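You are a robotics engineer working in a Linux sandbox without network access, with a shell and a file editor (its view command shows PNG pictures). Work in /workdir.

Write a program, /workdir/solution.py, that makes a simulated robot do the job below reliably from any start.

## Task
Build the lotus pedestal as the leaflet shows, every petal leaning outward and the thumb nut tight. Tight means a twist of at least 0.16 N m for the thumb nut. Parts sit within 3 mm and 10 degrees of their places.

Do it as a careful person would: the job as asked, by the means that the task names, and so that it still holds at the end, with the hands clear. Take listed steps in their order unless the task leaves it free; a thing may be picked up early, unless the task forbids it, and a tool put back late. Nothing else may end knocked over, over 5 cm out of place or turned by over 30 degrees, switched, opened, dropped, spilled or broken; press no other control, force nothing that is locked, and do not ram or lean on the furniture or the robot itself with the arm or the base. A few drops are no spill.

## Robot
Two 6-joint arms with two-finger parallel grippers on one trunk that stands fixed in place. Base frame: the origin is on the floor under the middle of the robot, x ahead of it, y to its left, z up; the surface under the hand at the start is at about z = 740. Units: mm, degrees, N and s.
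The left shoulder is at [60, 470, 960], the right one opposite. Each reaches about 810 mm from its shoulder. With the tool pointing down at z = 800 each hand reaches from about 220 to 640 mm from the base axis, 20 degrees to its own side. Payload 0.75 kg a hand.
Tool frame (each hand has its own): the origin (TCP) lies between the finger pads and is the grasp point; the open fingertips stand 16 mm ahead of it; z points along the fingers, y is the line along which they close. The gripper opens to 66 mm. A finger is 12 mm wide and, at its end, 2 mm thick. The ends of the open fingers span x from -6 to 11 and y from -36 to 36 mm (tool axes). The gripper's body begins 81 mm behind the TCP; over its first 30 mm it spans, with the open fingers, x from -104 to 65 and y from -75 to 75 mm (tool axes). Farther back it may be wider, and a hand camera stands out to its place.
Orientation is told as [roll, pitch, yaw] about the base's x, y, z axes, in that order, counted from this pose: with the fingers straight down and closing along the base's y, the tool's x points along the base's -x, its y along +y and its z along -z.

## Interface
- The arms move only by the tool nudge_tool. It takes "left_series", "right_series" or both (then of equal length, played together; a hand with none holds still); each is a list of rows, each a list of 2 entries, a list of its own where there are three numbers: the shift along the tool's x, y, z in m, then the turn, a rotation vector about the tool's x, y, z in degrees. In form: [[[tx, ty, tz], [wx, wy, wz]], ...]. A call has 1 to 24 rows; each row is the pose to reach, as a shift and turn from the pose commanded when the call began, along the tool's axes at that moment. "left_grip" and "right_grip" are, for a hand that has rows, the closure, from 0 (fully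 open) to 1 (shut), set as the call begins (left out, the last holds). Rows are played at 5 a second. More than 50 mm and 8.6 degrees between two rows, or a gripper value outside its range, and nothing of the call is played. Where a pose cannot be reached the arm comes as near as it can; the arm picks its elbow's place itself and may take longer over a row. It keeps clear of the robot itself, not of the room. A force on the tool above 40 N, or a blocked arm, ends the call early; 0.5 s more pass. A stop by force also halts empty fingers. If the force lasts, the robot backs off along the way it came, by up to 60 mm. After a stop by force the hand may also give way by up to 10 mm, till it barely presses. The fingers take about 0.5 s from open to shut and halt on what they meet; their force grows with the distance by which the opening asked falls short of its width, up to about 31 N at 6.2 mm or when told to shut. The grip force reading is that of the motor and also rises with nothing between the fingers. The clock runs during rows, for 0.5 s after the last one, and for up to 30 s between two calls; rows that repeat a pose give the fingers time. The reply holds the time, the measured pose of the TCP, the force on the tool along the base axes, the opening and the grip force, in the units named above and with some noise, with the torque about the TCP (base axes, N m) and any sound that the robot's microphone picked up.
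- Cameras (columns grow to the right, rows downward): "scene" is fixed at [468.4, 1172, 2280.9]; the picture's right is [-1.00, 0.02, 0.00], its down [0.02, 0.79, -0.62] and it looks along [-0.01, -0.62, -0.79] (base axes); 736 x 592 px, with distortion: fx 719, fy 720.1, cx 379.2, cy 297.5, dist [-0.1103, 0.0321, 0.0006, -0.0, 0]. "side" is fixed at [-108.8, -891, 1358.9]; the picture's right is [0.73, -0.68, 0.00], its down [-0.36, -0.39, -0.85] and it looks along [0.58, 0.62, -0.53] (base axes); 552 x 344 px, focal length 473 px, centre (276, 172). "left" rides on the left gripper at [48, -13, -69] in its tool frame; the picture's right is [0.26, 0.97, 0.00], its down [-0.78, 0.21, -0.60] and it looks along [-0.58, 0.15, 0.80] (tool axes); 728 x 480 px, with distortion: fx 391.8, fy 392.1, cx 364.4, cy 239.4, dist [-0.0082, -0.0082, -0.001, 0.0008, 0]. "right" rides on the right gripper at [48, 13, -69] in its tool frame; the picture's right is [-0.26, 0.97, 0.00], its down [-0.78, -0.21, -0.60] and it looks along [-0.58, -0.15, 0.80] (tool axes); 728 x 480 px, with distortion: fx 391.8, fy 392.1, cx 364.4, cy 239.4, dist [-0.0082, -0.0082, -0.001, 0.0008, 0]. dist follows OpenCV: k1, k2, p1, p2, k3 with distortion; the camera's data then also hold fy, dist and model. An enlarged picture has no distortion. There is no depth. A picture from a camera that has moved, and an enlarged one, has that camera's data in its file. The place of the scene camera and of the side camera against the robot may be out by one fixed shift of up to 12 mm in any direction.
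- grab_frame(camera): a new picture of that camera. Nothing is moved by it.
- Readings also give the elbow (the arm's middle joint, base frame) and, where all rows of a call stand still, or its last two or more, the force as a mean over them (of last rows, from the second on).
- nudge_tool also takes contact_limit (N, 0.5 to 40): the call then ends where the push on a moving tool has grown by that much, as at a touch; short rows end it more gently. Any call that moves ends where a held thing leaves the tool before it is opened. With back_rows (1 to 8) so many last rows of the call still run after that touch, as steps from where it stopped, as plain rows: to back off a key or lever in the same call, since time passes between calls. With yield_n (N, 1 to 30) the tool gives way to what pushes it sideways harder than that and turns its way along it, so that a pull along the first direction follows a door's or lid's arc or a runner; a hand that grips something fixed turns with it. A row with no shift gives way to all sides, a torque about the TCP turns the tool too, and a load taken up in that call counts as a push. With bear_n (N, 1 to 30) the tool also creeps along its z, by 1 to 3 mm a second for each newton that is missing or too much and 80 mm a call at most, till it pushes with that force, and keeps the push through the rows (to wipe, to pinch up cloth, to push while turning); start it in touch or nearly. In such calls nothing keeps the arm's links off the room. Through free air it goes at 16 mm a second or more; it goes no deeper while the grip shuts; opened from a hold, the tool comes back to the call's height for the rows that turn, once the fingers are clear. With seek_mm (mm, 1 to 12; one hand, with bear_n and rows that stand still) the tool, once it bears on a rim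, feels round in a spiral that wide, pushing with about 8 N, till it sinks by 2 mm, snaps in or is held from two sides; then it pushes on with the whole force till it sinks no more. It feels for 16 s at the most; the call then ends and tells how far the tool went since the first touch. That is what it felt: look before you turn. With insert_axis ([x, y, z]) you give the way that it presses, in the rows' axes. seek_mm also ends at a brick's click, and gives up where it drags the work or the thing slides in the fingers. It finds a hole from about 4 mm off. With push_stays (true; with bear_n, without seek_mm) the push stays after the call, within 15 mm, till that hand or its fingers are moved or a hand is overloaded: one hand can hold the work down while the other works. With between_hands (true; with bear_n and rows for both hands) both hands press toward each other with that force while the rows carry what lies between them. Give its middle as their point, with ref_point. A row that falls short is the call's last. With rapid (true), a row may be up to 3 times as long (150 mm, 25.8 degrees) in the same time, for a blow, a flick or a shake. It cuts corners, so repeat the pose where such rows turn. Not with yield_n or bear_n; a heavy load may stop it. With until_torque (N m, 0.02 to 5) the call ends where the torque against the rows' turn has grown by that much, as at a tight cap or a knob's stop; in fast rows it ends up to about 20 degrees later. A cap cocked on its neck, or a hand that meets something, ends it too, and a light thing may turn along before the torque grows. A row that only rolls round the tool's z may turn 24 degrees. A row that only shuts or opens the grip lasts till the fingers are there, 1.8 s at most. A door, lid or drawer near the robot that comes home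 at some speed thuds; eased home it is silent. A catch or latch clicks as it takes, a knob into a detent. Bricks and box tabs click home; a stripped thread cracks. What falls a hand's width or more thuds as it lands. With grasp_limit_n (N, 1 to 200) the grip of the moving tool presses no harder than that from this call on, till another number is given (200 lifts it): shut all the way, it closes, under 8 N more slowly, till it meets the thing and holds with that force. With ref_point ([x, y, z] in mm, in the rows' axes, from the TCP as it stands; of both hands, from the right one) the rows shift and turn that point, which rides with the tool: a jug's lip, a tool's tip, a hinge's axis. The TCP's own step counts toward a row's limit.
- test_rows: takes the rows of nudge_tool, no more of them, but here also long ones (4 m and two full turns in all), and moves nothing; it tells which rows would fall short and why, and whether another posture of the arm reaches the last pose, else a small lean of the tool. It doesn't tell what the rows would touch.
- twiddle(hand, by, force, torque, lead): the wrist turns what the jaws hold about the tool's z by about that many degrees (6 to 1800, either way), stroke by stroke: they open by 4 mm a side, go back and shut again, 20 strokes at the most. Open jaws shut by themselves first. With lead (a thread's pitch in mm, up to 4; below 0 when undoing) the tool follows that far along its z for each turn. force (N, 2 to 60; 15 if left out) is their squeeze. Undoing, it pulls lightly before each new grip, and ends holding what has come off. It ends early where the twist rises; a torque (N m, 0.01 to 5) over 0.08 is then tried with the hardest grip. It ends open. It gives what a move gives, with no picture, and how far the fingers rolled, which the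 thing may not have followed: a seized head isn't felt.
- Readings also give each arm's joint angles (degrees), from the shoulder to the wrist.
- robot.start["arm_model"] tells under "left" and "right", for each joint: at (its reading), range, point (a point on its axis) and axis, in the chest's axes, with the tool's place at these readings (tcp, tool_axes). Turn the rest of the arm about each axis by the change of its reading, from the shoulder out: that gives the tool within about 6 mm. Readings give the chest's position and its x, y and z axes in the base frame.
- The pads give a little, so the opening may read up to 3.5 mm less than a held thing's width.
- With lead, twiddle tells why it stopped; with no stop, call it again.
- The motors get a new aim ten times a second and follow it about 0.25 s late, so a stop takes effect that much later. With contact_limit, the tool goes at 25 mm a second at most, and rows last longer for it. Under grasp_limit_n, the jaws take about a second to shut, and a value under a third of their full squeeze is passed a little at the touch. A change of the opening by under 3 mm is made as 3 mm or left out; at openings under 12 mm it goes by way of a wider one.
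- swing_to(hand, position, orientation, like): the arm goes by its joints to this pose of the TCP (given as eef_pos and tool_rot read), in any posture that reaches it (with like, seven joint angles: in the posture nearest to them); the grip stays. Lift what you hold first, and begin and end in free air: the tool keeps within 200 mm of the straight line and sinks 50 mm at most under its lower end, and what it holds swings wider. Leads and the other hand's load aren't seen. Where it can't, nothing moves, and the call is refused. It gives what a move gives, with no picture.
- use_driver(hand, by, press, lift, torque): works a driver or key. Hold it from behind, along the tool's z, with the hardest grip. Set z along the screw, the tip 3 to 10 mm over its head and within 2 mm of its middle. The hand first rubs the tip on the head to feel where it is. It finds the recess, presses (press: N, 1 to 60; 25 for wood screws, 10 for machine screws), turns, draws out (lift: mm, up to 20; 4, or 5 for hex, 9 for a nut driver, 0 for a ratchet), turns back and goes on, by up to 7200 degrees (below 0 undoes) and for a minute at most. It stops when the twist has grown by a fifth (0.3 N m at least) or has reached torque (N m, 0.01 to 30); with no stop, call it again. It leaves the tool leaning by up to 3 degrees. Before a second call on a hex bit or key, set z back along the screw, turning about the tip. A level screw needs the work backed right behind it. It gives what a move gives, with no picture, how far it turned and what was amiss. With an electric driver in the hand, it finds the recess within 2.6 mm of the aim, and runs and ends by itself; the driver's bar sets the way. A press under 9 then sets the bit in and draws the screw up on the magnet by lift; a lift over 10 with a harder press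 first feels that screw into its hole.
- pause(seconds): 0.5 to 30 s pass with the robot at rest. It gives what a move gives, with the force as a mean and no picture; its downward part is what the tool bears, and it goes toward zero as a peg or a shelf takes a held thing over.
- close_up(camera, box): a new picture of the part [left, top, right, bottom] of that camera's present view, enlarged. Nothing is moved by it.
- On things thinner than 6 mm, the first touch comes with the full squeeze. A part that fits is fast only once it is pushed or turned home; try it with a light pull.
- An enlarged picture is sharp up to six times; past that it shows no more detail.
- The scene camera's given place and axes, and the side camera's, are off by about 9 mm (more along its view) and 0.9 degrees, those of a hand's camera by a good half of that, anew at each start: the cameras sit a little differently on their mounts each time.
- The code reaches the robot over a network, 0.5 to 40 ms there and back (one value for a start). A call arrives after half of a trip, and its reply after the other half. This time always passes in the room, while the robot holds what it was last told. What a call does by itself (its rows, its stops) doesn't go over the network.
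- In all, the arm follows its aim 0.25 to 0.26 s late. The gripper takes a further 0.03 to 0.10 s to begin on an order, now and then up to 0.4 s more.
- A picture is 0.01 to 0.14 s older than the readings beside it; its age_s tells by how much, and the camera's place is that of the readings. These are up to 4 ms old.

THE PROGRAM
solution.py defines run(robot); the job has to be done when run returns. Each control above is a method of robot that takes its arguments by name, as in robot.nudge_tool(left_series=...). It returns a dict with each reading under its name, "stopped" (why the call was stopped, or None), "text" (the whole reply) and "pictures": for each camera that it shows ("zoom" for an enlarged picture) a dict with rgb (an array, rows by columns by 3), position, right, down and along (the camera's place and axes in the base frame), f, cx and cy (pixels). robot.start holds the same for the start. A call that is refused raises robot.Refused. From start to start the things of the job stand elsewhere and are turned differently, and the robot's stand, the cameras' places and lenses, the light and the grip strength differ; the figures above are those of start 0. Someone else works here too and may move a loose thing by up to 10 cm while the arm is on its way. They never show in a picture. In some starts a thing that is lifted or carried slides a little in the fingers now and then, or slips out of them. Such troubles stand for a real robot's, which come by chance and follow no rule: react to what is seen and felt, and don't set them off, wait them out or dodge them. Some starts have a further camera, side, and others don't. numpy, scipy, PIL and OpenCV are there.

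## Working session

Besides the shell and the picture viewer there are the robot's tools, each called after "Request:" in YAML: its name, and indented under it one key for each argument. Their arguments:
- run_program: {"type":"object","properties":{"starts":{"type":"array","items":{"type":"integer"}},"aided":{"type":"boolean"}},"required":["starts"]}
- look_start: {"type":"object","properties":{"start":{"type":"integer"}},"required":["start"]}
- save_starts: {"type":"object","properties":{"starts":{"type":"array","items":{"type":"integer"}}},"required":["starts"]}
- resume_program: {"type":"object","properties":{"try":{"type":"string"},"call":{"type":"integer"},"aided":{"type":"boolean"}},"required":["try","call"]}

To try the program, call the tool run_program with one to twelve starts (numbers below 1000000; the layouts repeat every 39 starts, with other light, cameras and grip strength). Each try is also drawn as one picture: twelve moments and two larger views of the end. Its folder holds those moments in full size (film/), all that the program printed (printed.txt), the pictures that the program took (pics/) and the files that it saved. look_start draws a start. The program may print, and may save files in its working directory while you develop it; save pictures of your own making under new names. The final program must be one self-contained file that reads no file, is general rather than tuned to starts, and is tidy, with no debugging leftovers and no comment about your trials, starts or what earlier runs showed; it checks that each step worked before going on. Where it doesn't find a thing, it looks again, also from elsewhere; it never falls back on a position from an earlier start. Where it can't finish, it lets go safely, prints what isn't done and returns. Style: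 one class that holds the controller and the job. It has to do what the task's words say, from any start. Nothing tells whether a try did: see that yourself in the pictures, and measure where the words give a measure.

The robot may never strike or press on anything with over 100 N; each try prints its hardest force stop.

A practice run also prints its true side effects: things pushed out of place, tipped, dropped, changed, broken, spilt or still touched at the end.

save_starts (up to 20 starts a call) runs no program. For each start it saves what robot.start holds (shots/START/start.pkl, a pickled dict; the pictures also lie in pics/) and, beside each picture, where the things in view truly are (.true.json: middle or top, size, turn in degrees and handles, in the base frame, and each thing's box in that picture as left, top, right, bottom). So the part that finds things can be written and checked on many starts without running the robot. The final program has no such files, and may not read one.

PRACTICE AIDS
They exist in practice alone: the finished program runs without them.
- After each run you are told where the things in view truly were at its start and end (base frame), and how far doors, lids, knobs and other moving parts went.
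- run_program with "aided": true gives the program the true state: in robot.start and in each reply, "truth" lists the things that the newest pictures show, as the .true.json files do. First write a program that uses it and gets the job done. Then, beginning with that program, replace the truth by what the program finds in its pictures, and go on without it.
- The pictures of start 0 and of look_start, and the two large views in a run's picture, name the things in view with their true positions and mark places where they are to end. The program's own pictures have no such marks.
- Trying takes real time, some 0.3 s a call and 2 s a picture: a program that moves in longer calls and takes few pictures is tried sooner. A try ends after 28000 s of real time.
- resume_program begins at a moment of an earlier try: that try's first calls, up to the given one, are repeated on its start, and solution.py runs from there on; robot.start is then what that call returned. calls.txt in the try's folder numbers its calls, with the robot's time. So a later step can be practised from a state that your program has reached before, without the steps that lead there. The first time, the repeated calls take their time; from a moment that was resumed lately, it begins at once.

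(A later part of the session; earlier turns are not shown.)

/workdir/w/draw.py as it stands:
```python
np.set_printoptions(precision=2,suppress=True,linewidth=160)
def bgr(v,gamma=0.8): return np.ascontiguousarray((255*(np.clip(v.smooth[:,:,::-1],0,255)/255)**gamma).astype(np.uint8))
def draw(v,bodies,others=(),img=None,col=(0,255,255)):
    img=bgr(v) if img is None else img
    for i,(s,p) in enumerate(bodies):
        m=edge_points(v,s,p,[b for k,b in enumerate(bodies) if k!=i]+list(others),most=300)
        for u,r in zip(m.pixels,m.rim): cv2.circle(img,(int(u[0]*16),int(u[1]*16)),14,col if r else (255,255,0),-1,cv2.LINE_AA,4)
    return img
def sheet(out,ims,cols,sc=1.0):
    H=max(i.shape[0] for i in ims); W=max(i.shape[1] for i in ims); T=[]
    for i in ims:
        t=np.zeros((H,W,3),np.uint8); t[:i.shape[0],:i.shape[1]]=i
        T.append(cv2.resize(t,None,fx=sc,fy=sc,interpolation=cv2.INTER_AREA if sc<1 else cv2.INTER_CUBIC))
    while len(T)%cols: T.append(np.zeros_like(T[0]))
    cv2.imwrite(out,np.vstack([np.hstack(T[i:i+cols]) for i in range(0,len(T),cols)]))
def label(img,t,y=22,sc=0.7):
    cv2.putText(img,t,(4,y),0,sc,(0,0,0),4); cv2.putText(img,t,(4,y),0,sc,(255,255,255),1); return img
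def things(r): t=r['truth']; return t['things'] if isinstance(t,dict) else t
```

```bash
cd /workdir && cat src/h_find.py
```

```text
    # ------------------------------------------------------------ finding things
    # A thing's seat is its pose on the base once it is built in, and None until then.

    def shapes(self, spare=()):
        return [(thing.kind.shape, thing.pose) for thing in self.things if not is_one_of(thing, spare)]

    def all_of(self, *kinds):
        return [thing for thing in self.things if is_one_of(thing.kind, kinds)]

    def built(self, *kinds):
        return [thing for thing in (self.all_of(*kinds) if kinds else self.things) if thing.seat is not None]

    def missing(self, kinds):
        held = [arm.load.kind for arm in self.arms.values() if arm.load]
        return [kind for kind in kinds if len(self.all_of(kind)) + is_one_of(kind, held) < kind.count]

    def forget(self, thing):
        self.things = [other for other in self.things if other is not thing]

    def add(self, found, seat=None):
        if found:
            self.things.append(Record(kind=found.kind, pose=found.pose, seat=seat, failures=0))
        return found and self.things[-1]

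    def possible(self, found):
        """Whether a thing could lie so: on something, not inside another, and not where it twice proved a mirage."""
        body = found.kind.solid, found.pose
        known = [(thing.kind.solid, thing.pose) for thing in self.things] + self.fixtures[:1]
        return (-7 < min(self.clearance([body], []), *(gap_between(body, other, 9) for other in known)) < 8
                and all(norm(middle_of(found) - middle_of(other)) > 12 for other in self.things)
                and sum(kind is found.kind and norm(middle_of(found) - place) < 8 for kind, place in self.mirages) < 2)

    def views_of(self, point, views, most=3):
        """Those views that show a point, the ones that have it nearest to their free middle first."""
        leaflets = [(LEAFLET.shape, thing.pose) for thing in self.all_of(LEAFLET)]
        clear = [view for view in views if inside(view, project(view, point), 15)
                 and not hidden(view, point[None], view.covers + leaflets)[0]]
        return sorted(clear, key=lambda view: norm(project(view, point) - view.size * [0.5, 0.3]))[:most]

    def unexplained(self, view):
        """How densely a view shows unknown things on the table about each place, at a quarter of its size."""
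        pixels = np.dstack(np.meshgrid(np.arange(0, view.size[0], 4), np.arange(0, view.size[1], 4)))
        colours, points = view.smooth[::4, ::4], on_level(view, pixels, TABLE)
        local = carry(inverse(self.table), points)
        odd = (local[..., 0] > 4 - self.table_size[0]) & (np.abs(local[..., 1]) < self.table_size[1] / 2 - 12)
        odd &= (local[..., 0] < -4) & (not_green(colours) > 0.5) | (local[..., 0] < 40) & (redness(colours) > 0.9)
        odd &= np.linalg.norm(points - view.pose[:3, 3], axis=2) < 2.2 * (view.pose[2, 3] - TABLE)
        racks = self.all_of(*RACKS)
        odd[odd] = ~hidden(view, points[odd], view.covers + self.shapes(racks))
        pale = odd & (colours[..., 0] < 1.6 * colours[..., 1])
        odd[pale] = ~hidden(view, points[pale], [(rack.kind.shape, rack.pose) for rack in racks])
        scale = view.f / norm(on_level(view, view.middle, TABLE) - view.pose[:3, 3]) / 4
        return cv2.GaussianBlur(odd.astype(np.float32), (0, 0), max(7 * scale, 0.5)), scale

    def explain(self, views, least):
        """Seeks missing parts wherever a view is at least that dense with the unknown."""
        for view in views:
            tried = []
            while len(tried) < 14 and self.missing(LOOSE):
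                density, scale = self.unexplained(view)
                for place in tried:
                    cv2.circle(density, place, int(22 * scale), 0, -1)
                _, most, _, place = cv2.minMaxLoc(density)
                if most < least:
                    break
                tried.append(place)
                pixel = np.array(place) * 4.0
                colours = cv2.getRectSubPix(view.smooth, (int(60 * scale) + 1,) * 2, tuple(pixel))
                likely = [kind for kind in self.missing(LOOSE) if kind.tint(colours).mean() > 0.12]
                seeing = self.views_of(on_level(view, pixel, TABLE + 8), views)
                if likely and (is_one_of(view, seeing[:2]) or least < 0.5):
                    more = [other for other in seeing if other is not view][:2]
                    self.add(identify([view, *more], pixel, likely, self.shapes(), self.possible))

    def cover_map(self, views):
        """Cells on the table, and for each: 1 if the views show it covered, -1 if bare, 0 if they don't show it.

        What is known to stand there, racks aside, counts as hiding a cell.
        """
        steps = [np.arange(4, size - 4, CELL) for size in self.table_size]
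        cells = np.dstack(np.meshgrid(steps[0] - self.table_size[0], steps[1] - self.table_size[1] / 2, 8, indexing="ij"))
        cells = carry(self.table, cells)
        screens, sums, counts = self.shapes(self.all_of(*RACKS)), 0.0, 0
        for view in views:
            pixels = project(view, cells)
            seen = inside(view, pixels) & (np.linalg.norm(cells - view.pose[:3, 3], axis=2) < 2.2 * (view.pose[2, 3] - TABLE))
            seen[seen] = ~hidden(view, cells[seen], view.covers + screens)
            green = greenness(cv2.remap(view.smooth, pixels.astype(np.float32), None, cv2.INTER_LINEAR))
            sums, counts = sums + seen * (1 - 2 * green), counts + seen
        return cells, sums / np.maximum(counts, 1)

    def track_racks(self, views):
        """Finds each rack where it covers most of what isn't bare, and fits it there by its edges."""
        cells, cover = self.cover_map(views)
        for kind in RACKS:
            rack = next(iter(self.all_of(kind)), None)
            room = cover.copy()
            for thing in self.all_of(LEAFLET, *[other for other in RACKS if other is not kind]):
                room[distances(thing.kind.solid, thing.pose, cells.reshape(-1, 3) - 5 * Z).reshape(room.shape) < 0] = -1
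            last = rack.pose if rack else self.table
            yaws = bearing((inverse(self.table) @ last)[:2, 0]) + np.arange(-24, 25, 3)
            way = np.linalg.norm((cells - last[:3, 3])[..., :2], axis=2) * bool(rack)
            areas = np.array([cv2.filter2D(room + 1, -1, footprint(kind.size, yaw), borderType=cv2.BORDER_CONSTANT)
                              - np.prod(kind.size) - 15 * (way + abs(yaw - yaws[8])) - 1e6 * (way > 130) for yaw in yaws])
            best = np.unravel_index(areas.argmax(), areas.shape)
            pose = upright([*cells[best[1:]][:2], TABLE], yaws[best[0]] + bearing(self.table[:2, 0]))
            if rack:
                under = distances(kind.solid, last, cells.reshape(-1, 3)).reshape(room.shape) < -4
                bare = np.maximum(-cover[under], 0).sum() * CELL ** 2
                pose = pose if areas[best] - areas[8].flat[way.argmin()] > 1500 else last
            seeing = sorted(views, key=lambda view: -edge_points(view, kind.shape, pose).share)[:3]
            found = fit_across(seeing, kind, pose, ON_A_LEVEL, self.shapes([rack]), 5 if pose is last else 12)
            fitted = found.support > 0.6 and found.share > 0.25
            if rack and (fitted or bare > 900):
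                rack.pose = found.pose if fitted else pose
            elif not rack and areas[best] > 0.5 * np.prod(kind.size):
                self.add(found if fitted else Record(kind=kind, pose=pose))

    def search_racks(self, views, standing):
        """Petals on a rack have nearly its colour, so they are sought by their edges alone."""
        for rack in self.all_of(*RACKS):
            for kind, slot in [(kind, slot) for kind in PETALS for slot in rack.kind.slots] if standing else ():
                pose = rack.pose @ slot @ turn(Y * 4)
                seeing = self.views_of(carry(pose, kind.solid.middle), views)
                taken = any(norm(thing.pose[:3, 3] - pose[:3, 3]) < 12 for thing in self.all_of(*PETALS))
                if seeing and self.missing([kind]) and not taken:
                    found = fit_across(seeing, kind, pose, [2, 2, 1.5, 3, 3, 3], self.shapes())
                    self.add(found.support > 0.62 and found.share > 0.35 and found)
            seeing = [] if standing else self.views_of(middle_of(rack), views)
            for first, view in enumerate(seeing):
                while self.missing(LOOSE) and self.add(identify(
                        seeing[first:] + seeing[:first], project(view, middle_of(rack)), self.missing(LOOSE),
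                        self.shapes(), self.possible, TABLE + rack.kind.height, reach=100)):
                    pass

    def discover(self, views):
        """Finds the things in the views that aren't known yet, the big ones first."""
        self.search_racks(views, standing=True)
        for least in (0.995, 0.55, 0.28):
            self.explain(views, least)
        self.search_racks(views, standing=False)

    def review(self, views, point, radius):
        """Checks the loose things around a point against fresh views, and finds those that have moved."""
        self.track_racks(views)
        doubtful = []
        for thing in self.all_of(*LOOSE):
            seeing = self.views_of(middle_of(thing), views)
            if seeing and thing.seat is None and norm(middle_of(thing) - point) < radius + thing.kind.solid.radius:
                found = fit_across(seeing, thing.kind, thing.pose, slack_of(thing), self.shapes([thing]))
                if found.support > 0.72 and found.share > 0.3:
                    thing.pose = found.pose
                elif found.share > 0.45:
                    doubtful.append((thing, found))
                    self.forget(thing)
        known = list(self.things)
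        self.discover(views)
        for thing, found in doubtful:
            new = [other for other in self.all_of(thing.kind) if not is_one_of(other, known)
                   and norm(middle_of(other) - middle_of(thing)) < 25]
            if new:
                new[0].failures = thing.failures
            elif self.missing([thing.kind]) and found.support > 0.55:
                self.things.append(thing)

    def map_room(self, views):
        """Finds the table's top, the wall behind it and the leaflet."""
        (along, across), yaw = outline_of_table(views)
        self.table = upright(about_z(yaw) @ [along[1], across.mean(), TABLE], yaw)
        self.table_size = along[1] - along[0], across[1] - across[0]
        self.fixtures = [(WALL_SOLID, self.table), (PLATFORM_SOLID, np.eye(4))]
        guess = self.table @ shift(X * -200)
        guesses = [(LEAFLET, guess @ turn(Z * angle), ON_A_LEVEL) for angle in range(-9, 10, 3)]
        near = sorted(views, key=lambda view: -edge_points(view, LEAFLET.shape, guess).length)[:4]
        found = [best_match(near[k:] + near[:k], guesses, 70, self.shapes(), tried=2) for k in range(len(near))]
        self.add(max(found, key=lambda match: match.support if match else 0))

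    def survey(self, arm, swerve=0.0):
        """Pictures that cover the arm's half of the table; swerve shifts them all a little."""
        self.park(self.other(arm))
        views = []
        for x, y, rise, roll in ((580, 130, 88, -30), (580, 580, 88, -30), (380, 570, 88, 170), (480, 480, 88, 150),
                                 (630, 380, 70, -150), (330, 330, 88, 150), (280, 180, 88, 150)):
            target = np.array([x + swerve, (y - swerve) * arm.side, TABLE])
            poses = (self.looking_pose(arm, target, self.azimuth_of(arm, target), rise - less, 380 - abs(swerve),
                                       roll * arm.side, 150) for less in (0, 7, 14, 22, 30))
            if any(self.travel(arm, pose, width=None if arm.load else 66) for pose in poses):
                views.append(self.look(arm))
        return views

    def look_over(self):
        """Checks all that lies on the table, from new places each time."""
        self.searches += 1
        views = [view for arm in self.arms.values() for view in self.survey(arm, 45 * np.sin(2.4 * self.searches))]
        self.review(views, self.base.pose[:3, 3], 1000)

    def search_for(self, kind):
        self.look_over()
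        need(len(self.all_of(kind)) > len(self.built(kind)), f"no {kind.name} is to be seen")
```

```bash
cd /workdir && cat src/i_handle.py src/m_job.py
```

```text
    # ------------------------------------------------------------ picking up and laying down

    def inspect(self, arm, thing):
        """Looks at a loose thing and its neighbours from near by; the thing as it is now."""
        middle, views = middle_of(thing), []
        toward = self.azimuth_of(arm, middle)
        wishes = [((75 - rise) / 30 + abs(aside) / 100 + distance / 150, toward + aside, rise, distance)
                  for rise in (75, 62, 50, 40) for aside in (0, 40, -40, 90, -90, 180) for distance in (190, 240, 300)]
        points = carry(thing.pose, thing.kind.solid.dots[::6])
        views.append(need(self.look_at(arm, points, wishes, [thing]), f"can't get a look at the {thing.kind.name}"))
        self.review(views, middle, 70)
        if thing.failures or not (is_one_of(thing, self.things) and lies_level(thing)):
            first = unit(views[0].pose[:3, 3] - middle)
            wishes = [(abs(angle_between(first, heading(toward + aside, rise)) - 40) / 10 + distance / 150,
                       toward + aside, rise, distance) for rise in (85, 70, 55, 40) for aside in range(-180, 180, 30)
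                      for distance in (190, 250)]
            views += filter(None, [self.look_at(arm, points, wishes, [thing])])
            thing = self.identify_afresh(thing, views)
        near = [other for other in self.all_of(thing.kind) if other.seat is None and norm(middle_of(other) - middle) < 40]
        self.mirages += [] if near else [(thing.kind, middle)]
        return min(need(near, f"the {thing.kind.name} isn't where it was"), key=lambda t: norm(middle_of(t) - middle))

    def identify_afresh(self, thing, views):
        """Weighs what is known of a thing against a new search for it in the views."""
        near = [other for other in self.all_of(thing.kind)
                if other.seat is None and norm(middle_of(other) - middle_of(thing)) < 30]
        if near:
            thing = min(near, key=lambda other: norm(middle_of(other) - middle_of(thing)))
            self.forget(thing)
        found = [identify(order, project(order[0], middle_of(thing)), [thing.kind], self.shapes(), self.possible)
                 for order in (views, views[::-1])[:len(views)]]
        kept = fit_across(views, thing.kind, thing.pose, [4, 4, 4, 7, 7, 7], self.shapes())
        best = max(filter(None, [kept, *found]), key=lambda match: match.support + 0.02 * lies_level(match))
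        if best.support > 0.55 and (self.missing([thing.kind]) or best.support > 0.75 and self.possible(best)):
            thing.pose = best.pose
            self.things.append(thing)
        self.discover(views)
        return thing

    def clear_grasps(self, arm, thing, grasps, most=400):
        """Those grasps of a thing for which there is reach and room, about the cheapest first."""
        others, body = self.obstacles(arm, [thing]), [(thing.kind.solid, thing.pose)]
        others = [other for other in others if gap_between(other, body[0], 420) < 420 or other[0] is WALL_SOLID]
        for grasp in grasps:
            grasp.pose, grasp.opening = thing.pose @ inverse(grasp.hold), min(grasp.width + 2 * grasp.spare, 66)
        for grasp in self.ranked(arm, grasps)[:most]:
            poses = [grasp.pose @ shift(-Z * back) for back in (0, 12, 26)]
            grasp.room = self.room_for(arm, poses, grasp.opening, others)
            if grasp.room > 0.5 and self.room_for(arm, [grasp.pose @ shift(-Z * STAND_OFF)], 66, others + body) > 3:
                grasp.cost += (1 - grasp.room / 10) ** 2 * 1.5
                yield grasp

    def take(self, arm, thing, grasp):
        """Looks once more from close by, grips the thing and lifts it clear."""
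        kind, name = thing.kind, thing.kind.name
        need(self.bring(arm, grasp.pose @ shift(-Z * STAND_OFF), width=66), f"no way to the {name}")
        view = self.look(arm, corners_of(kind, thing.pose), 12)
        found = fit_across([view], kind, thing.pose, slack_of(thing), self.shapes([thing]))
        if found.share > 0.25 and found.support > 0.5:
            thing.pose = found.pose
        else:
            need(found.share < 0.25 or thing.failures % 2, f"the {name} isn't where it was")
        pose = (upright(thing.pose[:3, 3], bearing(thing.pose[:2, 0])) if stands(thing) else thing.pose) @ inverse(grasp.hold)
        need(self.glide(arm, pose @ shift(-Z * 13), width=grasp.opening), f"can't reach the {name}")
        self.settle(arm, pose @ shift(-Z * 13), tolerance=1.3, tries=2)
        pose = shift(Z * self.touch_down(arm, pose)) @ pose
        self.settle(arm, pose, tolerance=1.2, tries=1)
        if not all(grasp.least < self.grip(arm, 0, force) < grasp.width + 3 for force in grasp.forces):
            self.let_go(arm, grasp.opening)
            need(False, f"the grip on the {name} failed")
        self.forget(thing)
        arm.load = Record(kind=kind, hold=grasp.hold, width=arm.width, final=grasp.final, tries=0)
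        if stands(thing):
            self.unplug(arm, thing, grasp)
        self.draw_back(arm, [Z * 16, Z * 50], [Z * 16, Z * 25 - pose[:3, 2] * 40], [-pose[:3, 2] * 50])
        need(arm.load, f"the {name} slipped")
        if not (grasp.final and is_one_of(kind, PETALS)):
            self.measure_load(arm, [self.look(arm, corners_of(kind, self.tool(arm) @ arm.load.hold))], [3, 3, 3, 6, 6, 6])

    def unplug(self, arm, petal, grasp):
        """Draws a gripped petal out of its slot. If it jams there and lifts the rack, it is put back."""
        rack = min(self.all_of(*RACKS), key=lambda rack: norm(middle_of(rack) - middle_of(petal)), default=None)
        start = self.tool(arm)
        if rack and self.draw_back(arm, [Z * 8, Z * 20]):
            view, held = self.look(arm), [(petal.kind.shape, self.tool(arm) @ grasp.hold)]
            slot, rise = shift(petal.pose[:3, 3]), shift(Z * (self.tool(arm) - start)[2, 3])
            axis = unit(cross(Z, middle_of(rack) - petal.pose[:3, 3]))
            poses = [rack.pose] + [rise @ slot @ turn(axis * sag) @ inverse(slot) @ rack.pose for sag in (0, 4, 8, 12)]
            resting, *hanging = [fit_across([view], rack.kind, pose, [3, 3, 1.5, 1.5, 1.5, 3], self.shapes([rack]) + held)
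                                 for pose in poses]
            if max(found.support for found in hanging) > max(resting.support + 0.1, 0.45):
                self.glide(arm, start, 6, free=False)
                self.let_go(arm, grasp.opening)
                self.things.append(petal)
                need(False, f"the {petal.kind.name} jams in its rack")

    def draw_back(self, arm, *ways, width=None):
        """Moves the tool away by the first of the ways, each a list of shifts, that is in reach."""
        here = self.tool(arm)
        for way in ways:
            poses = [here] + [shift(step) @ here for step in way]
            lines = [self.line(arm, a, b) for a, b in zip(poses, poses[1:])]
            if all(lines):
                return self.follow({arm.side: sum(lines, [])}, 18, False, width=width)
        return False

    def let_go(self, arm, opening, way=None):
        """Opens the jaws and draws the hand back, along the fingers unless told otherwise."""
        arm.load = None
        self.grip(arm, min(opening, 66))
        way = -self.tool(arm)[:3, 2] if way is None else way
        self.draw_back(arm, [way * 55], [way * 25, way * 35 + 30 * Z], [way * 25])

    def measure_load(self, arm, views, slack):
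        """Learns from the views how the part sits in the jaws; tells how well they bear it out."""
        load = need(arm.load, "a part slipped from the jaws")
        expected, shapes = self.tool(arm) @ load.hold, self.shapes()
        found = fit_across(views, load.kind, expected, slack, shapes)
        if found.support < 0.68:
            pivot = self.tool(arm) @ shift(TIP)
            slips = [turn(axis * angle) for axis in (X, Y) for angle in (-28, -13, 13, 28)] + [shift(Z * 7), shift(Z * 14)]
            poses = [pivot @ slip @ inverse(pivot) @ expected for slip in slips]
            if is_one_of(load.kind, PETALS) and not load.final:
                poses.append(expected @ load.kind.blade @ turn(Z * 180) @ inverse(load.kind.blade))

            def in_the_jaws(match):
                pads = carry(pivot, [[0, 0, -3], [0, 0, -10]])
                return match.length > 0.6 * found.length and distances(load.kind.solid, match.pose, pads).min() < 4

            guesses = [(load.kind, pose, [5, 5, 5, 9, 9, 9]) for pose in poses]
            slipped = best_match(views, guesses, 8, shapes, in_the_jaws, len(poses))
            found = slipped if slipped and slipped.support > max(found.support + 0.1, 0.6) else found
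        if found.support > 0.5:
            load.hold = inverse(self.tool(arm)) @ found.pose
        return found.support

    def free_places(self, arm, radius):
        """Places on the table that are easy to reach, as (cost, point); open ones cost less."""
        places = np.array([[x, y * arm.side, TABLE + 6] for x in range(300, 660, 20) for y in range(150, 640, 20)])
        room = np.min([distances(*body, places) for body in self.obstacles()], axis=0) - radius
        edge = self.edge_room(places) - radius
        span = np.linalg.norm((places - shoulder_of(arm.side))[:, :2], axis=1)
        costs = np.clip(1 - room / 50, 0, 9) ** 2 * 3 + np.clip(1 - edge / 90, 0, 9) ** 2 * 5 + ((span - 440) / 130) ** 2
        return [(costs[k], places[k]) for k in np.argsort(costs) if room[k] > 4 and edge[k] > 25]

    def lay_down(self, arm):
        """Puts what the hand holds on a free place, as near to its usual attitude as the hold allows."""
        load = arm.load
        kind, obstacles = load.kind, self.obstacles(arm)
        usual = usual_attitudes(kind)[0]
        tool = usual @ inverse(load.hold)
        steepness = angle_between(tool[:3, 2], -Z)
        axis = unit(cross(tool[:3, 2], -Z) + 1e-6 * X)
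        for extra, lean in enumerate([0] + [steepness - most for most in (50, 35, 15) if most < steepness]):
            attitude = rested(kind, turn(axis * lean) @ usual, TABLE + 1)
            attitude = shift(-carry(attitude, kind.solid.middle) * [1, 1, 0]) @ attitude
            options = [Record(cost=cost, part=upright(place * [1, 1, 0], yaw) @ attitude)
                       for cost, place in self.free_places(arm, kind.solid.radius)[:60:3] for yaw in range(0, 360, 20)]
            for option in options:
                option.pose = option.part @ inverse(load.hold)
            for option in self.ranked(arm, options)[:60]:
                for height in (0, 2, 5):
                    pose = shift(Z * height) @ option.pose
                    if (self.room_for(arm, [pose], min(load.width + 16, 66), obstacles) > 3
                            and self.travel(arm, shift(Z * 35) @ pose)):
                        need(arm.load, f"the {kind.name} slipped")
                        self.glide(arm, pose, 12, free=False)
                        self.let_go(arm, load.width + 16)
                        return self.add(Record(kind=kind, pose=option.part))
        need(False, f"there is no place to lay the {kind.name} down")

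    def edge_room(self, points):
        """How far points on the table lie from its front and side edges."""
        local = carry(inverse(self.table), points)
        return np.minimum(local[..., 0] + self.table_size[0], self.table_size[1] / 2 - np.abs(local[..., 1]))

    def strokes(self, arm, thing):
        """Straight strokes of the fingertips that would leave a thing easier to grip, the best first.

        They push it at its foot, or catch what stands up highest, such as a petal's shoulder.
        """
        corners = corners_of(thing.kind, thing.pose)
        level = TABLE + (corners[:, 2].min() > TABLE + 13) * RACKS[0].height
        origin = np.r_[middle_of(thing)[:2], level + 8]
        lower = [other for other in self.all_of(*RACKS) if level > TABLE]
        loose = [other for other in self.all_of(*LOOSE) if other.seat is None]
        fixed, low = (room_map(self.obstacles(spare=lower + spare), origin) for spare in (loose, [thing]))
        high = room_map(self.obstacles(spare=self.all_of(*RACKS) + loose), origin, (70, 130, 190))
        found = []
        for height in (level + 1.5, corners[:, 2].max() - 4.2)[:1 + is_one_of(thing.kind, PETALS)]:
            touched = flat(corners[corners[:, 2] > height + 1.5])
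            tips, worth = sweeps(touched, 5.5 * thing.failures), 0
            for friction, miss in ((0.3, 0.5j), (0.7, -0.5j)):
                middles, spins, jams = pushed(thing, touched, fixed, tips + miss * (tips[:, 1:2] - tips[:, :1]), friction)
                near_edge = 90 - self.edge_room(np.dstack([middles.real, middles.imag, 0 * spins]))
                worth += (ease_of_grip(thing, middles, spins, low, high, shoulder_of(arm.side))
                          - np.maximum([4 * jams - 4, near_edge / 3, 15 - low(middles)], 0).sum(0)) / 2
            worth -= worth[:, :1] + np.arange(tips.shape[1]) / 20
            worth[(np.minimum.accumulate(fixed(tips), axis=1) < 5) | (low(tips[:, :1]) < 8)] = -np.inf
            worth[np.abs(middles - middles[:, :1]) + 25 * np.abs(spins) < 14] = -np.inf
            for row, end in {pair for most in (8, 11, 18, 46) for pair in enumerate(worth[:, :most].argmax(1))}:
                slid, path = middles[row, end] - flat(origin), tips[row, :end + 1]
                found.append(Record(worth=worth[row, end], path=np.c_[path.real, path.imag, np.full(end + 1, height)],
                                    change=np.array([slid.real, slid.imag, 0, 0, 0, np.degrees(spins[row, end])])))
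        return sorted((stroke for stroke in found if stroke.worth > 2 - thing.failures), key=lambda stroke: -stroke.worth)

    def plan_push(self, arm, thing):
        """The best stroke that the shut fingertips can make, with the tool's poses along it; or None."""
        obstacles = self.obstacles(arm)
        fixed = self.obstacles(arm, [other for other in self.all_of(*LOOSE) if other.seat is None])
        toward = self.azimuth_of(arm, middle_of(thing))
        styles = [Record(cost=(tilt / 40) ** 2 + abs(aside) / 60 + abs(roll) / 60,
                         hold=hub_hold((0, 0), toward + aside, tilt, flip + roll))
                  for tilt in (10, 22, 31, 37, 42, 45, 48) for flip in (0, 180) for roll in (0, 20, -20)
                  for aside in range(-60, 61, 15 if tilt < 40 else 12)]
        for style in styles:
            style.pose = shift(middle_of(thing) + 30 * heading(toward)) @ inverse(style.hold)
        styles = need(self.ranked(arm, styles), f"the {thing.kind.name} is out of reach")
        costs = np.array([style.cost for style in styles])
        dots = np.vstack([-Z * HAND] + [PALM_SOLIDS[arm.side].dots[::5] - Z * back for back in (0, 40)])
        palms = np.array([carry(inverse(style.hold), dots) for style in styles])
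        near = [body for body in fixed if distances(*body, middle_of(thing)[None]) < 200]

        @lru_cache(maxsize=None)
        def palm_gaps(*spot):
            gaps = [distances(*body, (palms + spot).reshape(-1, 3)).reshape(len(styles), -1).min(1) for body in near]
            stretch = stretch_left(arm.side, palms[:, 0] + spot, HIGHEST[1] + arm.offsets[1])
            return np.min([*gaps, np.minimum(stretch + 6, 16)], axis=0)

        for stroke in self.strokes(arm, thing):
            spots = np.linspace(stroke.path[0], stroke.path[-1], 2 + len(stroke.path) // 4)
            gaps = np.minimum(*(palm_gaps(*np.round(spot / [5, 5, 1]) * [5, 5, 1]) for spot in spots[[0, -1]]))
            for k in [k for k in np.argsort(costs - gaps / 5) if gaps[k] > 5][:10]:
                stroke.poses = [shift(spot) @ inverse(styles[k].hold) for spot in spots]
                descent = [stroke.poses[0] @ shift(-Z * back) for back in (3, 14, 40)]
                if self.room_for(arm, descent, 0, obstacles) > 0.5 and self.room_for(arm, stroke.poses, 0, fixed) > 1:
                    return stroke
        return None

    def push(self, arm, thing, stroke):
        """Pushes a thing over the table with the shut fingertips; on a long stroke it is likely to be left behind."""
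        first, last = stroke.poses[0], stroke.poses[-1]
        need(self.bring(arm, first @ shift(-Z * 40), width=0), f"no way to the {thing.kind.name}")
        self.glide(arm, first @ shift(-Z * 13))
        self.settle(arm, first @ shift(-Z * 13), tolerance=1.5, tries=2)
        lowered = shift(Z * (self.touch_down(arm, first) or -1.5))
        route = [self.reach(arm, lowered @ pose) for pose in stroke.poses]
        self.follow({arm.side: [joints for joints in route if joints is not None]}, 8, False)
        back = unit(first[:3, 3] - last[:3, 3]) * 5
        self.draw_back(arm, [back, back - last[:3, 2] * 40], [-last[:3, 2] * 25])
        middle, likely = shift(middle_of(thing)), min(0.5 + 30 / norm(stroke.change[:3]), 1)
        thing.pose = moved(middle, stroke.change * likely) @ inverse(middle) @ thing.pose

    # ------------------------------------------------------------ the job

    def handiest(self, kind):
        """The loose part of a kind that is easiest to get, and the arm on its side."""
        def nearest_arm(thing):
            return self.arms[1 if middle_of(thing)[1] > -40 * kind.side else -1]

        def trouble(thing):
            middle = middle_of(thing)
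            return (60 * thing.failures + norm((middle - shoulder_of(nearest_arm(thing).side))[:2]) - 4 * middle[2]
                    - 0.5 * abs(middle[1]) + 3 * max(carry(inverse(self.table), middle)[0] + 100, 0))

        thing = min((thing for thing in self.all_of(kind) if thing.seat is None), key=trouble)
        return thing, nearest_arm(thing)

    def fetch(self, arm, thing):
        """Picks up a loose part, or pushes it to where it can be picked up; each try at a part takes other chances."""
        try:
            if thing.failures % 7 == 6:
                self.look_over()
            thing = self.inspect(arm, thing)
            grasp = (self.plan_petal_grasp if is_one_of(thing.kind, PETALS) else self.plan_hub_grasp)(arm, thing)
            awkward = grasp is None or grasp.risk > (1.5, 1, 1.5, 3)[thing.failures % 4]
            stroke = self.plan_push(arm, thing) if awkward else None
            if stroke:
                self.push(arm, thing, stroke)
            else:
                self.take(arm, thing, need(grasp, f"the {thing.kind.name} can be neither gripped nor pushed free"))
        finally:
            thing.failures += 1

    def advance(self, kind):
        """Does the next thing that brings a part of this kind toward its seat."""
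        arm = next((arm for arm in self.arms.values() if arm.load), None)
        if arm:
            arm.load.tries += 1
            if arm.load.tries > 3 or arm.load.kind is not kind:
                self.lay_down(arm)
            elif not arm.load.final:
                self.hand_over(arm)
            else:
                (self.insert if is_one_of(kind, PETALS) else self.set_on_stud if kind is NUT else self.put_on_post)(arm)
        elif len(self.all_of(kind)) == len(self.built(kind)):
            if is_one_of(kind, PETALS):
                self.attempt(self.count_petals)
            if len(self.built(kind)) < kind.count:
                self.search_for(kind)
        else:
            thing, arm = self.handiest(kind)
            if is_one_of(kind, PETALS):
                self.face_slot_to(arm if stands(thing) else self.other(arm), kind)
            self.fetch(arm, thing)

    def persist(self, step, progress, goal=1):
        """Repeats a step until the progress reaches the goal, starting anew wherever it goes wrong."""
        trouble, tries = "it took too many tries", 0
        while progress() < goal:
            before, tries = progress(), tries + 1
            need(tries <= PATIENCE and self.clock < TIME_LIMIT, trouble)
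            try:
                step()
            except (RuntimeError, self.robot.Refused) as error:
                trouble = str(error)
                self.take_in(self.robot.pause(seconds=0.5))
            tries *= progress() <= before

    def fit_all(self, kind):
        """Builds in all parts of a kind. The base goes to a handy place first, and petals are counted afterward."""
        if kind is LARGE_PETAL or kind is POD:
            self.attempt(self.arrange_base)
        for _ in range(3):
            self.persist(lambda: self.advance(kind), lambda: len(self.built(kind)), kind.count)
            if is_one_of(kind, PETALS):
                self.attempt(self.count_petals)
            if len(self.built(kind)) == kind.count:
                return

    def attempt(self, step, *arguments):
        """Does a step that the job can go on without."""
        try:
            step(*arguments)
        except (RuntimeError, self.robot.Refused):
            pass

    def look_around(self):
        self.calibrate()
        views = self.survey(self.arms[-1]) + self.survey(self.arms[1])
        self.map_room(views)
        self.track_racks(views)
        self.discover(views)

    def finish_nut(self):
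        self.fit_all(NUT)
        self.turn_nut()

    def clear_hands(self):
        """Lays down what the hands still hold, and takes them away from the work."""
        for arm in self.arms.values():
            if arm.load:
                self.attempt(self.lay_down, arm)
            elif self.base:
                self.attempt(self.withdraw, arm)
        for arm in [*self.arms.values()] * 2:
            self.attempt(self.park, arm)

    def build(self):
        """Does the whole job, and tells what is left undone."""
        try:
            self.look_around()
            for kind in STEPS[:-1]:
                self.fit_all(kind)
            self.persist(self.finish_nut, lambda: self.twist, TIGHT)
        except (RuntimeError, self.robot.Refused) as error:
            print(f"Gave up: {error}.")
        self.clear_hands()
        undone = [f"{kind.count - len(self.built(kind))} x {kind.name} not fitted" for kind in STEPS
                  if len(self.built(kind)) < kind.count] + ["thumb nut not tight"] * (self.twist < TIGHT)
        print("Not done: " + ", ".join(undone) if undone else f"The pedestal is built; the nut took {self.twist:.2f} N m.")
```

```bash
cd /workdir && cat /tmp/tr.py; cat w/dev.py; cat w/tail.py
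```

```text
exec(open('/workdir/w/dev.py').read())
for d in sys.argv[1:]:
    vs=runviews('/workdir/runs/'+d,'survey')[:14]; first=[v for v in vs if v.V['before']['table'] is None]
    b=offline(d,view=first[-1].n,after=True); old={t.kind.name:t.pose for t in b.all_of(*RACKS)}
    b.things=b.all_of(BASE,LEAFLET); t0=time.time(); b.track_racks(first)
    print(d,len(first),f'{time.time()-t0:.1f}s',[(t.kind.name,t.pose[:3,3].round(1).tolist(),round(bearing(t.pose[:2,0]),1),round(norm((t.pose-old[t.kind.name])[:3,3]),1) if t.kind.name in old else None) for t in b.all_of(*RACKS)])
import sys,json,pickle,glob,time,os
for f in sorted(glob.glob('/workdir/src/[a-z]_*.py')): pass
exec(compile(''.join(open(f).read() for f in sorted(glob.glob('/workdir/src/[a-z]_*.py'))),'/workdir/w/all.py','exec'))
open('/workdir/w/all.py','w').write(''.join(open(f).read() for f in sorted(glob.glob('/workdir/src/[a-z]_*.py'))))
exec(open('/workdir/w/draw.py').read())
def loadview(path):
    j=json.load(open(path[:-4]+'.json')); j['rgb']=cv2.imread(path)[:,:,::-1].copy()
    v=make_view(j); v.path=path
    return v
def runpics(d):
    L=pickle.load(open(d+'/log.pkl','rb')); ps=[p for p in sorted(glob.glob(d+'/pics/*.png'),key=lambda p:int(os.path.basename(p).split('_')[0])) if '/000_' not in p]
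    out=[]; st={}; ps=ps[len(ps)-sum('left_eef_pos' not in r for r in L):]
    for r in L:
        if 'left_eef_pos' in r: st=r
        else: out.append((r,ps[len(out)],st))
    return out
def fitdims(make,par,sig,items,tint=None,rounds=(10,6,4,4,3),slack=(8,8,8,3,3,5),extra=None):
    """joint fit of shape parameters and poses; items=[view,pose,others]"""
    par=np.array(par,float); p0=par.copy(); sig=np.array(sig,float); n=len(par)
    E=[it[1].copy() for it in items]
    for reach in rounds:
        D=[]; cache={}
        for it in items:
            v,pose,oth=it[:3]; key=tuple(it[3:])
            if key not in cache:
                S=make(par,*key); cache[key]=S,[(make(par+np.eye(n)[k]*0.01,*key).points-S.points)/0.01 for k in range(n)]
            S,dV=cache[key]
            m=edge_points(v,S,pose,oth,most=600); e,t=m.edges,m.part
            if len(t)<3: D.append((np.zeros((1,4)),np.zeros((1,4)),np.zeros((1,6)),np.zeros((1,n)))); continue
            off,w=edges_across(v,m,reach,tint); J=pixel_rates(v,m,pose[:3,3])
            Jp=np.array([(((d[e[:,0]]*(1-t)+d[e[:,1]]*t)@pose[:3,:3].T)*J[:,:3]).sum(1) for d in dV]).T
            D.append((off,w,J,Jp))
        x=np.zeros(n+6*len(items))
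        for sg in np.geomspace(reach/2,max(reach/6,0.7),7):
            H=np.zeros((len(x),len(x))); g=np.zeros(len(x)); sup=[]
            H[:n,:n]=np.diag(1/sig**2); g[:n]=-(par+x[:n]-p0)/sig**2
            if extra is not None:
                r0=extra(par+x[:n]); A=np.array([(extra(par+x[:n]+np.eye(n)[k]*0.01)-r0)/0.01 for k in range(n)]).T
                H[:n,:n]+=A.T@A; g[:n]-=A.T@r0
            for i,(off,w,J,Jp) in enumerate(D):
                idx=np.r_[0:n,n+6*i:n+6*i+6]; A=np.c_[Jp,J]
                miss=off-(A@x[idx])[:,None]; b=w*np.exp(-.5*(miss/sg)**2); sup.append((np.minimum(2*w,1)*np.exp(-.5*(miss/1.2)**2)).max(1).mean()); b/=b.sum(1,keepdims=True)+0.15
                tr=0.3/max(sg,1)**2
                H[np.ix_(idx,idx)]+=tr*(A.T*b.sum(1))@A; g[idx]+=tr*A.T@(b*miss).sum(1)
                k=idx[n:]; P=1/np.array(slack,float)**2; H[k,k]+=P; g[k]-=P*(step_between(E[i],items[i][1])+x[k])
            x+=np.linalg.solve(H,g)
        par+=x[:n]
        for i,it in enumerate(items): it[1]=moved(it[1],x[n+6*i:n+6*i+6])
    return par,np.sqrt(np.diag(np.linalg.inv(H))[:n]),np.array(sup)
def runviews(d,tag=None):
    D=pickle.load(open(d+'/views.pkl','rb')); byn={r['n']:p for r,p,st in runpics(d)}; out=[]
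    for V in D['views']:
        if tag and V['tag']!=tag and not (isinstance(tag,tuple) and V['tag'] in tag): continue
        v=loadview(byn[V['n']]); v.pose=V['pose']; v.n=V['n']; v.side=V['side']; v.V=V; v.read=V['read']
        v.covers=[(FINGER_COVERS[sg],V['tools'][s]@shift(Y*sg*V['widths'][s]/2)) for s in (v.side,-v.side) for sg in (1,-1)]+[(PALM_COVERS[-v.side],V['tools'][-v.side])]
        out.append(v)
    return out
def ortho(views,z=740,x=(150,850),y=(-800,800),res=1.0):
    xs=np.arange(x[1],x[0],-res); ys=np.arange(y[1],y[0],-res); G=np.dstack([*np.meshgrid(xs,ys,indexing='ij'),np.full((len(xs),len(ys)),z)])
    out=np.zeros(G.shape,np.uint8); best=np.full(G.shape[:2],-1.0)
    for v in views:
        p=project(v,G); m=np.full(v.size[::-1],255,np.uint8)
        for s,P in v.covers[:2]: cv2.fillConvexPoly(m,cv2.convexHull(np.clip(project(v,carry(P,s.points)),-5000,5000).astype(np.int32)),0)
        ok=cv2.remap(m,p.astype(np.float32),None,0)>0; d=v.pose[:3,3]-G; q=d[...,2]/np.linalg.norm(d,axis=2)*ok
        im=cv2.remap(bgr(v),p.astype(np.float32),None,1); k=(q>best)&ok; out[k]=im[k]; best[k]=q[k]
    for yy in range(y[0],y[1],100): cv2.line(out,(int((y[1]-yy)/res),0),(int((y[1]-yy)/res),8),(0,255,255)); cv2.putText(out,str(yy),(int((y[1]-yy)/res),20),0,.4,(0,255,255))
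    for xx in range(x[0]+50,x[1],100): cv2.line(out,(0,int((x[1]-xx)/res)),(8,int((x[1]-xx)/res)),(0,255,255)); cv2.putText(out,str(xx),(10,int((x[1]-xx)/res)),0,.4,(0,255,255))
    return out
KINDS={k.name:k for k in [BASE,LEAFLET,*RACKS,*LOOSE]}
def restore(b,W):
    b.things=[Record(kind=KINDS[n],pose=p,seat=s,failures=0) for n,p,s in W['things']]; b.base=b.all_of(BASE)[0]; b.table,b.table_size=W['table'],W['table_size']
    b.fixtures=[(WALL_SOLID,b.table),(PLATFORM_SOLID,np.eye(4))]
    for s,a in b.arms.items():
        vars(a).update(W['arms'][s]); l=W['loads'].get(s); a.load=l and Record(kind=KINDS[l[0]],hold=l[1],width=l[2],final=l[3])
def offline(d,n=None,view=None,after=False):
    """a builder with the world of a checkpoint (or of a view) and no robot"""
    D=pickle.load(open('/workdir/runs/'+d+'/views.pkl','rb'))
    W=D['checks'][n if n is not None else max(D['checks'])] if view is None else [V for V in D['views'] if V['n']==view][0]['world' if after else 'before']
    st=pickle.load(open('/workdir/shots/0/start.pkl','rb'))
    b=LotusBuilder(Record(start=st,Refused=KeyError)); restore(b,W); return b
def body_name(b,body):
    for t in b.things:
        if t.kind.solid is body[0] and t.pose is body[1]: return t.kind.name
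    return {id(WALL_SOLID):'wall',id(PLATFORM_SOLID):'platform',id(FOREARM_SOLID):'forearm',id(PALM_SOLIDS[1]):'palm',id(PALM_SOLIDS[-1]):'palm',id(FINGER_SOLIDS[1]):'finger',id(FINGER_SOLIDS[-1]):'finger'}.get(id(body[0]),'load')
def gaps(b,arm,joints,below=30):
    return sorted((round(g,1),body_name(b,x),body_name(b,o)) for x in b.arm_bodies(arm,joints) for o in b.obstacles(arm) for g in [gap_between(x,o,below)] if g<below)


# ======================= development harness
import pickle, time, sys, os, traceback
exec(open('/workdir/w/draw.py').read())
class Spy:
    def __init__(s,robot): s.r=robot; s.start=robot.start; s.Refused=robot.Refused; s.log=[]; s.n=0; s.last=robot.start; s.truth=robot.start.get('truth'); s.t0=time.time()
    def __getattr__(s,name):
        def call(**kw):
            if name not in('grab_frame','close_up'): flush_snaps()
            s.n+=1; r=getattr(s.r,name)(**kw); e={k:v for k,v in r.items() if k not in('pictures','truth')}; e['call']=name; e['n']=s.n
            e['kw']={k:(v if 'series' not in k else len(v)) for k,v in kw.items()}; s.log.append(e)
            if 'time_s' in r: s.last=r
            if 'truth' in r: s.truth=r['truth']
            if r.get('stopped'): note('STOPPED',name,r['stopped'])
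            for line in r.get('text','').split('\n'):
                if 'out of reach' in line: note('SHORT',line[-110:])
            for line in r.get('text','').split('\n'):
                if 'sound' in line or 'heard' in line: note('SOUND',line)
            return r
        return call
LOG=open('log.txt','w'); SPY=None; VIEWS=[]; PENDING=[]; B=None; STACKN=[]; KINDS={k.name:k for k in [BASE,LEAFLET,*RACKS,*LOOSE]}
def short(x):
    if isinstance(x,(float,np.floating)): return f'{x:.2f}'
    if isinstance(x,np.ndarray): return short(np.r_[x[:3,3],turn_of(x)]) if x.shape==(4,4) else '['+' '.join(f'{v:.1f}' for v in x.ravel()[:8])+']'
    if isinstance(x,Record):
        if hasattr(x,'smooth'): return f'view{getattr(x,"n","")}'
        if hasattr(x,'name'): return x.name
        if hasattr(x,'rise'): return f'sup={x.support:.2f} share={x.share:.2f} rise={x.rise:.1f}'
        if hasattr(x,'kind') and hasattr(x,'pose'): return f'{getattr(x.kind,"name","")}@{short(x.pose[:3,3])}'
        return '{'+' '.join(f'{k}={short(v)}' for k,v in vars(x).items() if k in('style','cost','room','drop','width','opening','worth','change'))+'}'
    if isinstance(x,(list,tuple)): return '('+','.join(short(v) for v in x[:6])+')'
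    return str(x)
def note(*a):
    print(f"[{SPY.n} {SPY.last['time_s']:.0f}s]"+' '*len(STACKN),*[short(x) for x in a],file=LOG,flush=True)
def world(b):
    return dict(things=[(t.kind.name,t.pose,t.seat) for t in b.things],loads={s:(a.load.kind.name,a.load.hold,a.load.width,a.load.final) for s,a in b.arms.items() if a.load},table=b.table,table_size=b.table_size,
                arms={s:{k:v for k,v in vars(a).items() if k not in('lens','load')} for s,a in b.arms.items()})
def flush_snaps():
    while PENDING:
        v,V=PENDING.pop(0); V['world']=world(B); V['true_pose']=v.pose
        if v.smooth is None or B.table is None: continue
        bodies=B.shapes()+[(a.load.kind.shape,B.tool(a)@a.load.hold) for a in B.arms.values() if a.load]
        cv2.imwrite(f'd{v.n:04d}.jpg',label(draw(v,bodies),f'{v.n} {V["tag"]}'),[1,80])
_look=LotusBuilder.look
def look(self,arm,*a,**k):
    v=_look(self,arm,*a,**k); v.n=SPY.n
    V=dict(n=SPY.n,side=arm.side,read=arm.read,pose=v.pose,reported=v.reported,f=v.f,middle=v.middle,tools={s:self.tool(x) for s,x in self.arms.items()},widths={s:x.width for s,x in self.arms.items()},truth=SPY.truth,tag=STACKN[-1] if STACKN else None,before=world(self))
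    VIEWS.append(V); PENDING.append((v,V))
    return v
LotusBuilder.look=look
_play=LotusBuilder.play
def play(self,aims,*a,**k):
    r=_play(self,aims,*a,**k); SPY.log[-1]['aim']={s:a.aim.copy() for s,a in self.arms.items()}; SPY.log[-1]['read']={s:a.read.copy() for s,a in self.arms.items()}; SPY.log[-1]['tag']=STACKN[-1] if STACKN else None
    return r
LotusBuilder.play=play
def traced(name,enter):
    f=getattr(LotusBuilder,name)
    def g(self,*a,**k):
        if enter: note('>',name,*a[:3]); STACKN.append(name)
        t0=time.process_time(); h=[x.load.hold for x in a[:1] if name=='measure_load' and x.load]
        try: r=f(self,*a,**k)
        except Exception as e:
            if not getattr(e,'told',0): note('!!',name,repr(e)); e.told=1; flush_snaps()
            raise
        finally:
            if enter: STACKN.pop()
        dt=time.process_time()-t0
        if not enter: note(name,*[x for x in a[:1] if isinstance(x,Record)],'->',r,*([step_between(h[0],a[0].load.hold)] if h and a[0].load else []),*([f'cpu {dt:.0f}'] if dt>3 else []))
        return r
    setattr(LotusBuilder,name,g)
for n in 'calibrate tour_base survey search_for inspect take lay_down push count_petals put_on_post confirm_seated arrange_base shift_base hand_over insert confirm_petal set_on_stud turn_nut straddle tighten fetch locate_base'.split():
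    if hasattr(LotusBuilder,n): traced(n,True)
for n in 'plan_hub_grasp plan_petal_grasp measure_load true_view lower peck settle grip sits_on_stud edge_away anchor add identify_afresh sight_nut plan_push stands_on_ring petal_in'.split(): traced(n,False)
_advance=LotusBuilder.advance; CHECK={}
def advance(self,kind):
    CHECK[SPY.n]=world(self); dump(self)
    return _advance(self,kind)
LotusBuilder.advance=advance
def dump(b):
    pickle.dump(SPY.log,open('log.pkl','wb')); pickle.dump(dict(views=VIEWS,checks=CHECK,cal={s:(a.offsets,a.mount) for s,a in b.arms.items()}),open('views.pkl','wb'))
def restore(b,W):
    b.things=[Record(kind=KINDS[n],pose=p,seat=s,failures=0) for n,p,s in W['things']]; b.base=b.all_of(BASE)[0]; b.table,b.table_size=W['table'],W['table_size']
    b.fixtures=[(WALL_SOLID,b.table),(PLATFORM_SOLID,np.eye(4))]
    for s,a in b.arms.items():
        vars(a).update({k:v for k,v in W['arms'][s].items() if k not in('read','width')}); l=W['loads'].get(s); a.load=l and Record(kind=KINDS[l[0]],hold=l[1],width=l[2],final=l[3],tries=0)
def run(robot):
    global SPY,B
    SPY=Spy(robot)
    if 'arm_model' not in robot.start or robot.start.get('time_s',1)>0:
        SPY.start=SPY.last=dict(robot.pause(seconds=0.5)); SPY.start['pictures']={c:pickle.load(open('/workdir/shots/0/start.pkl','rb'))['pictures'][c] for c in('left','right')}
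    B=b=LotusBuilder(SPY)
    try: experiment(b)
    except RuntimeError as e: print('gave up:',e)
    except Exception: print(traceback.format_exc()[-500:]); note(traceback.format_exc())
    flush_snaps(); dump(b)
    print('built',len(b.built())-1,'calls',SPY.n,'sim',SPY.last['time_s'],'real',round(time.time()-SPY.t0),'cpu',round(time.process_time()))
_meetings=LotusBuilder.meetings
def meetings(self,arm):
    for m in _meetings(self,arm): note('meeting',arm,'->',m); yield m
    note('meeting',arm,'-> None')
LotusBuilder.meetings=meetings
```

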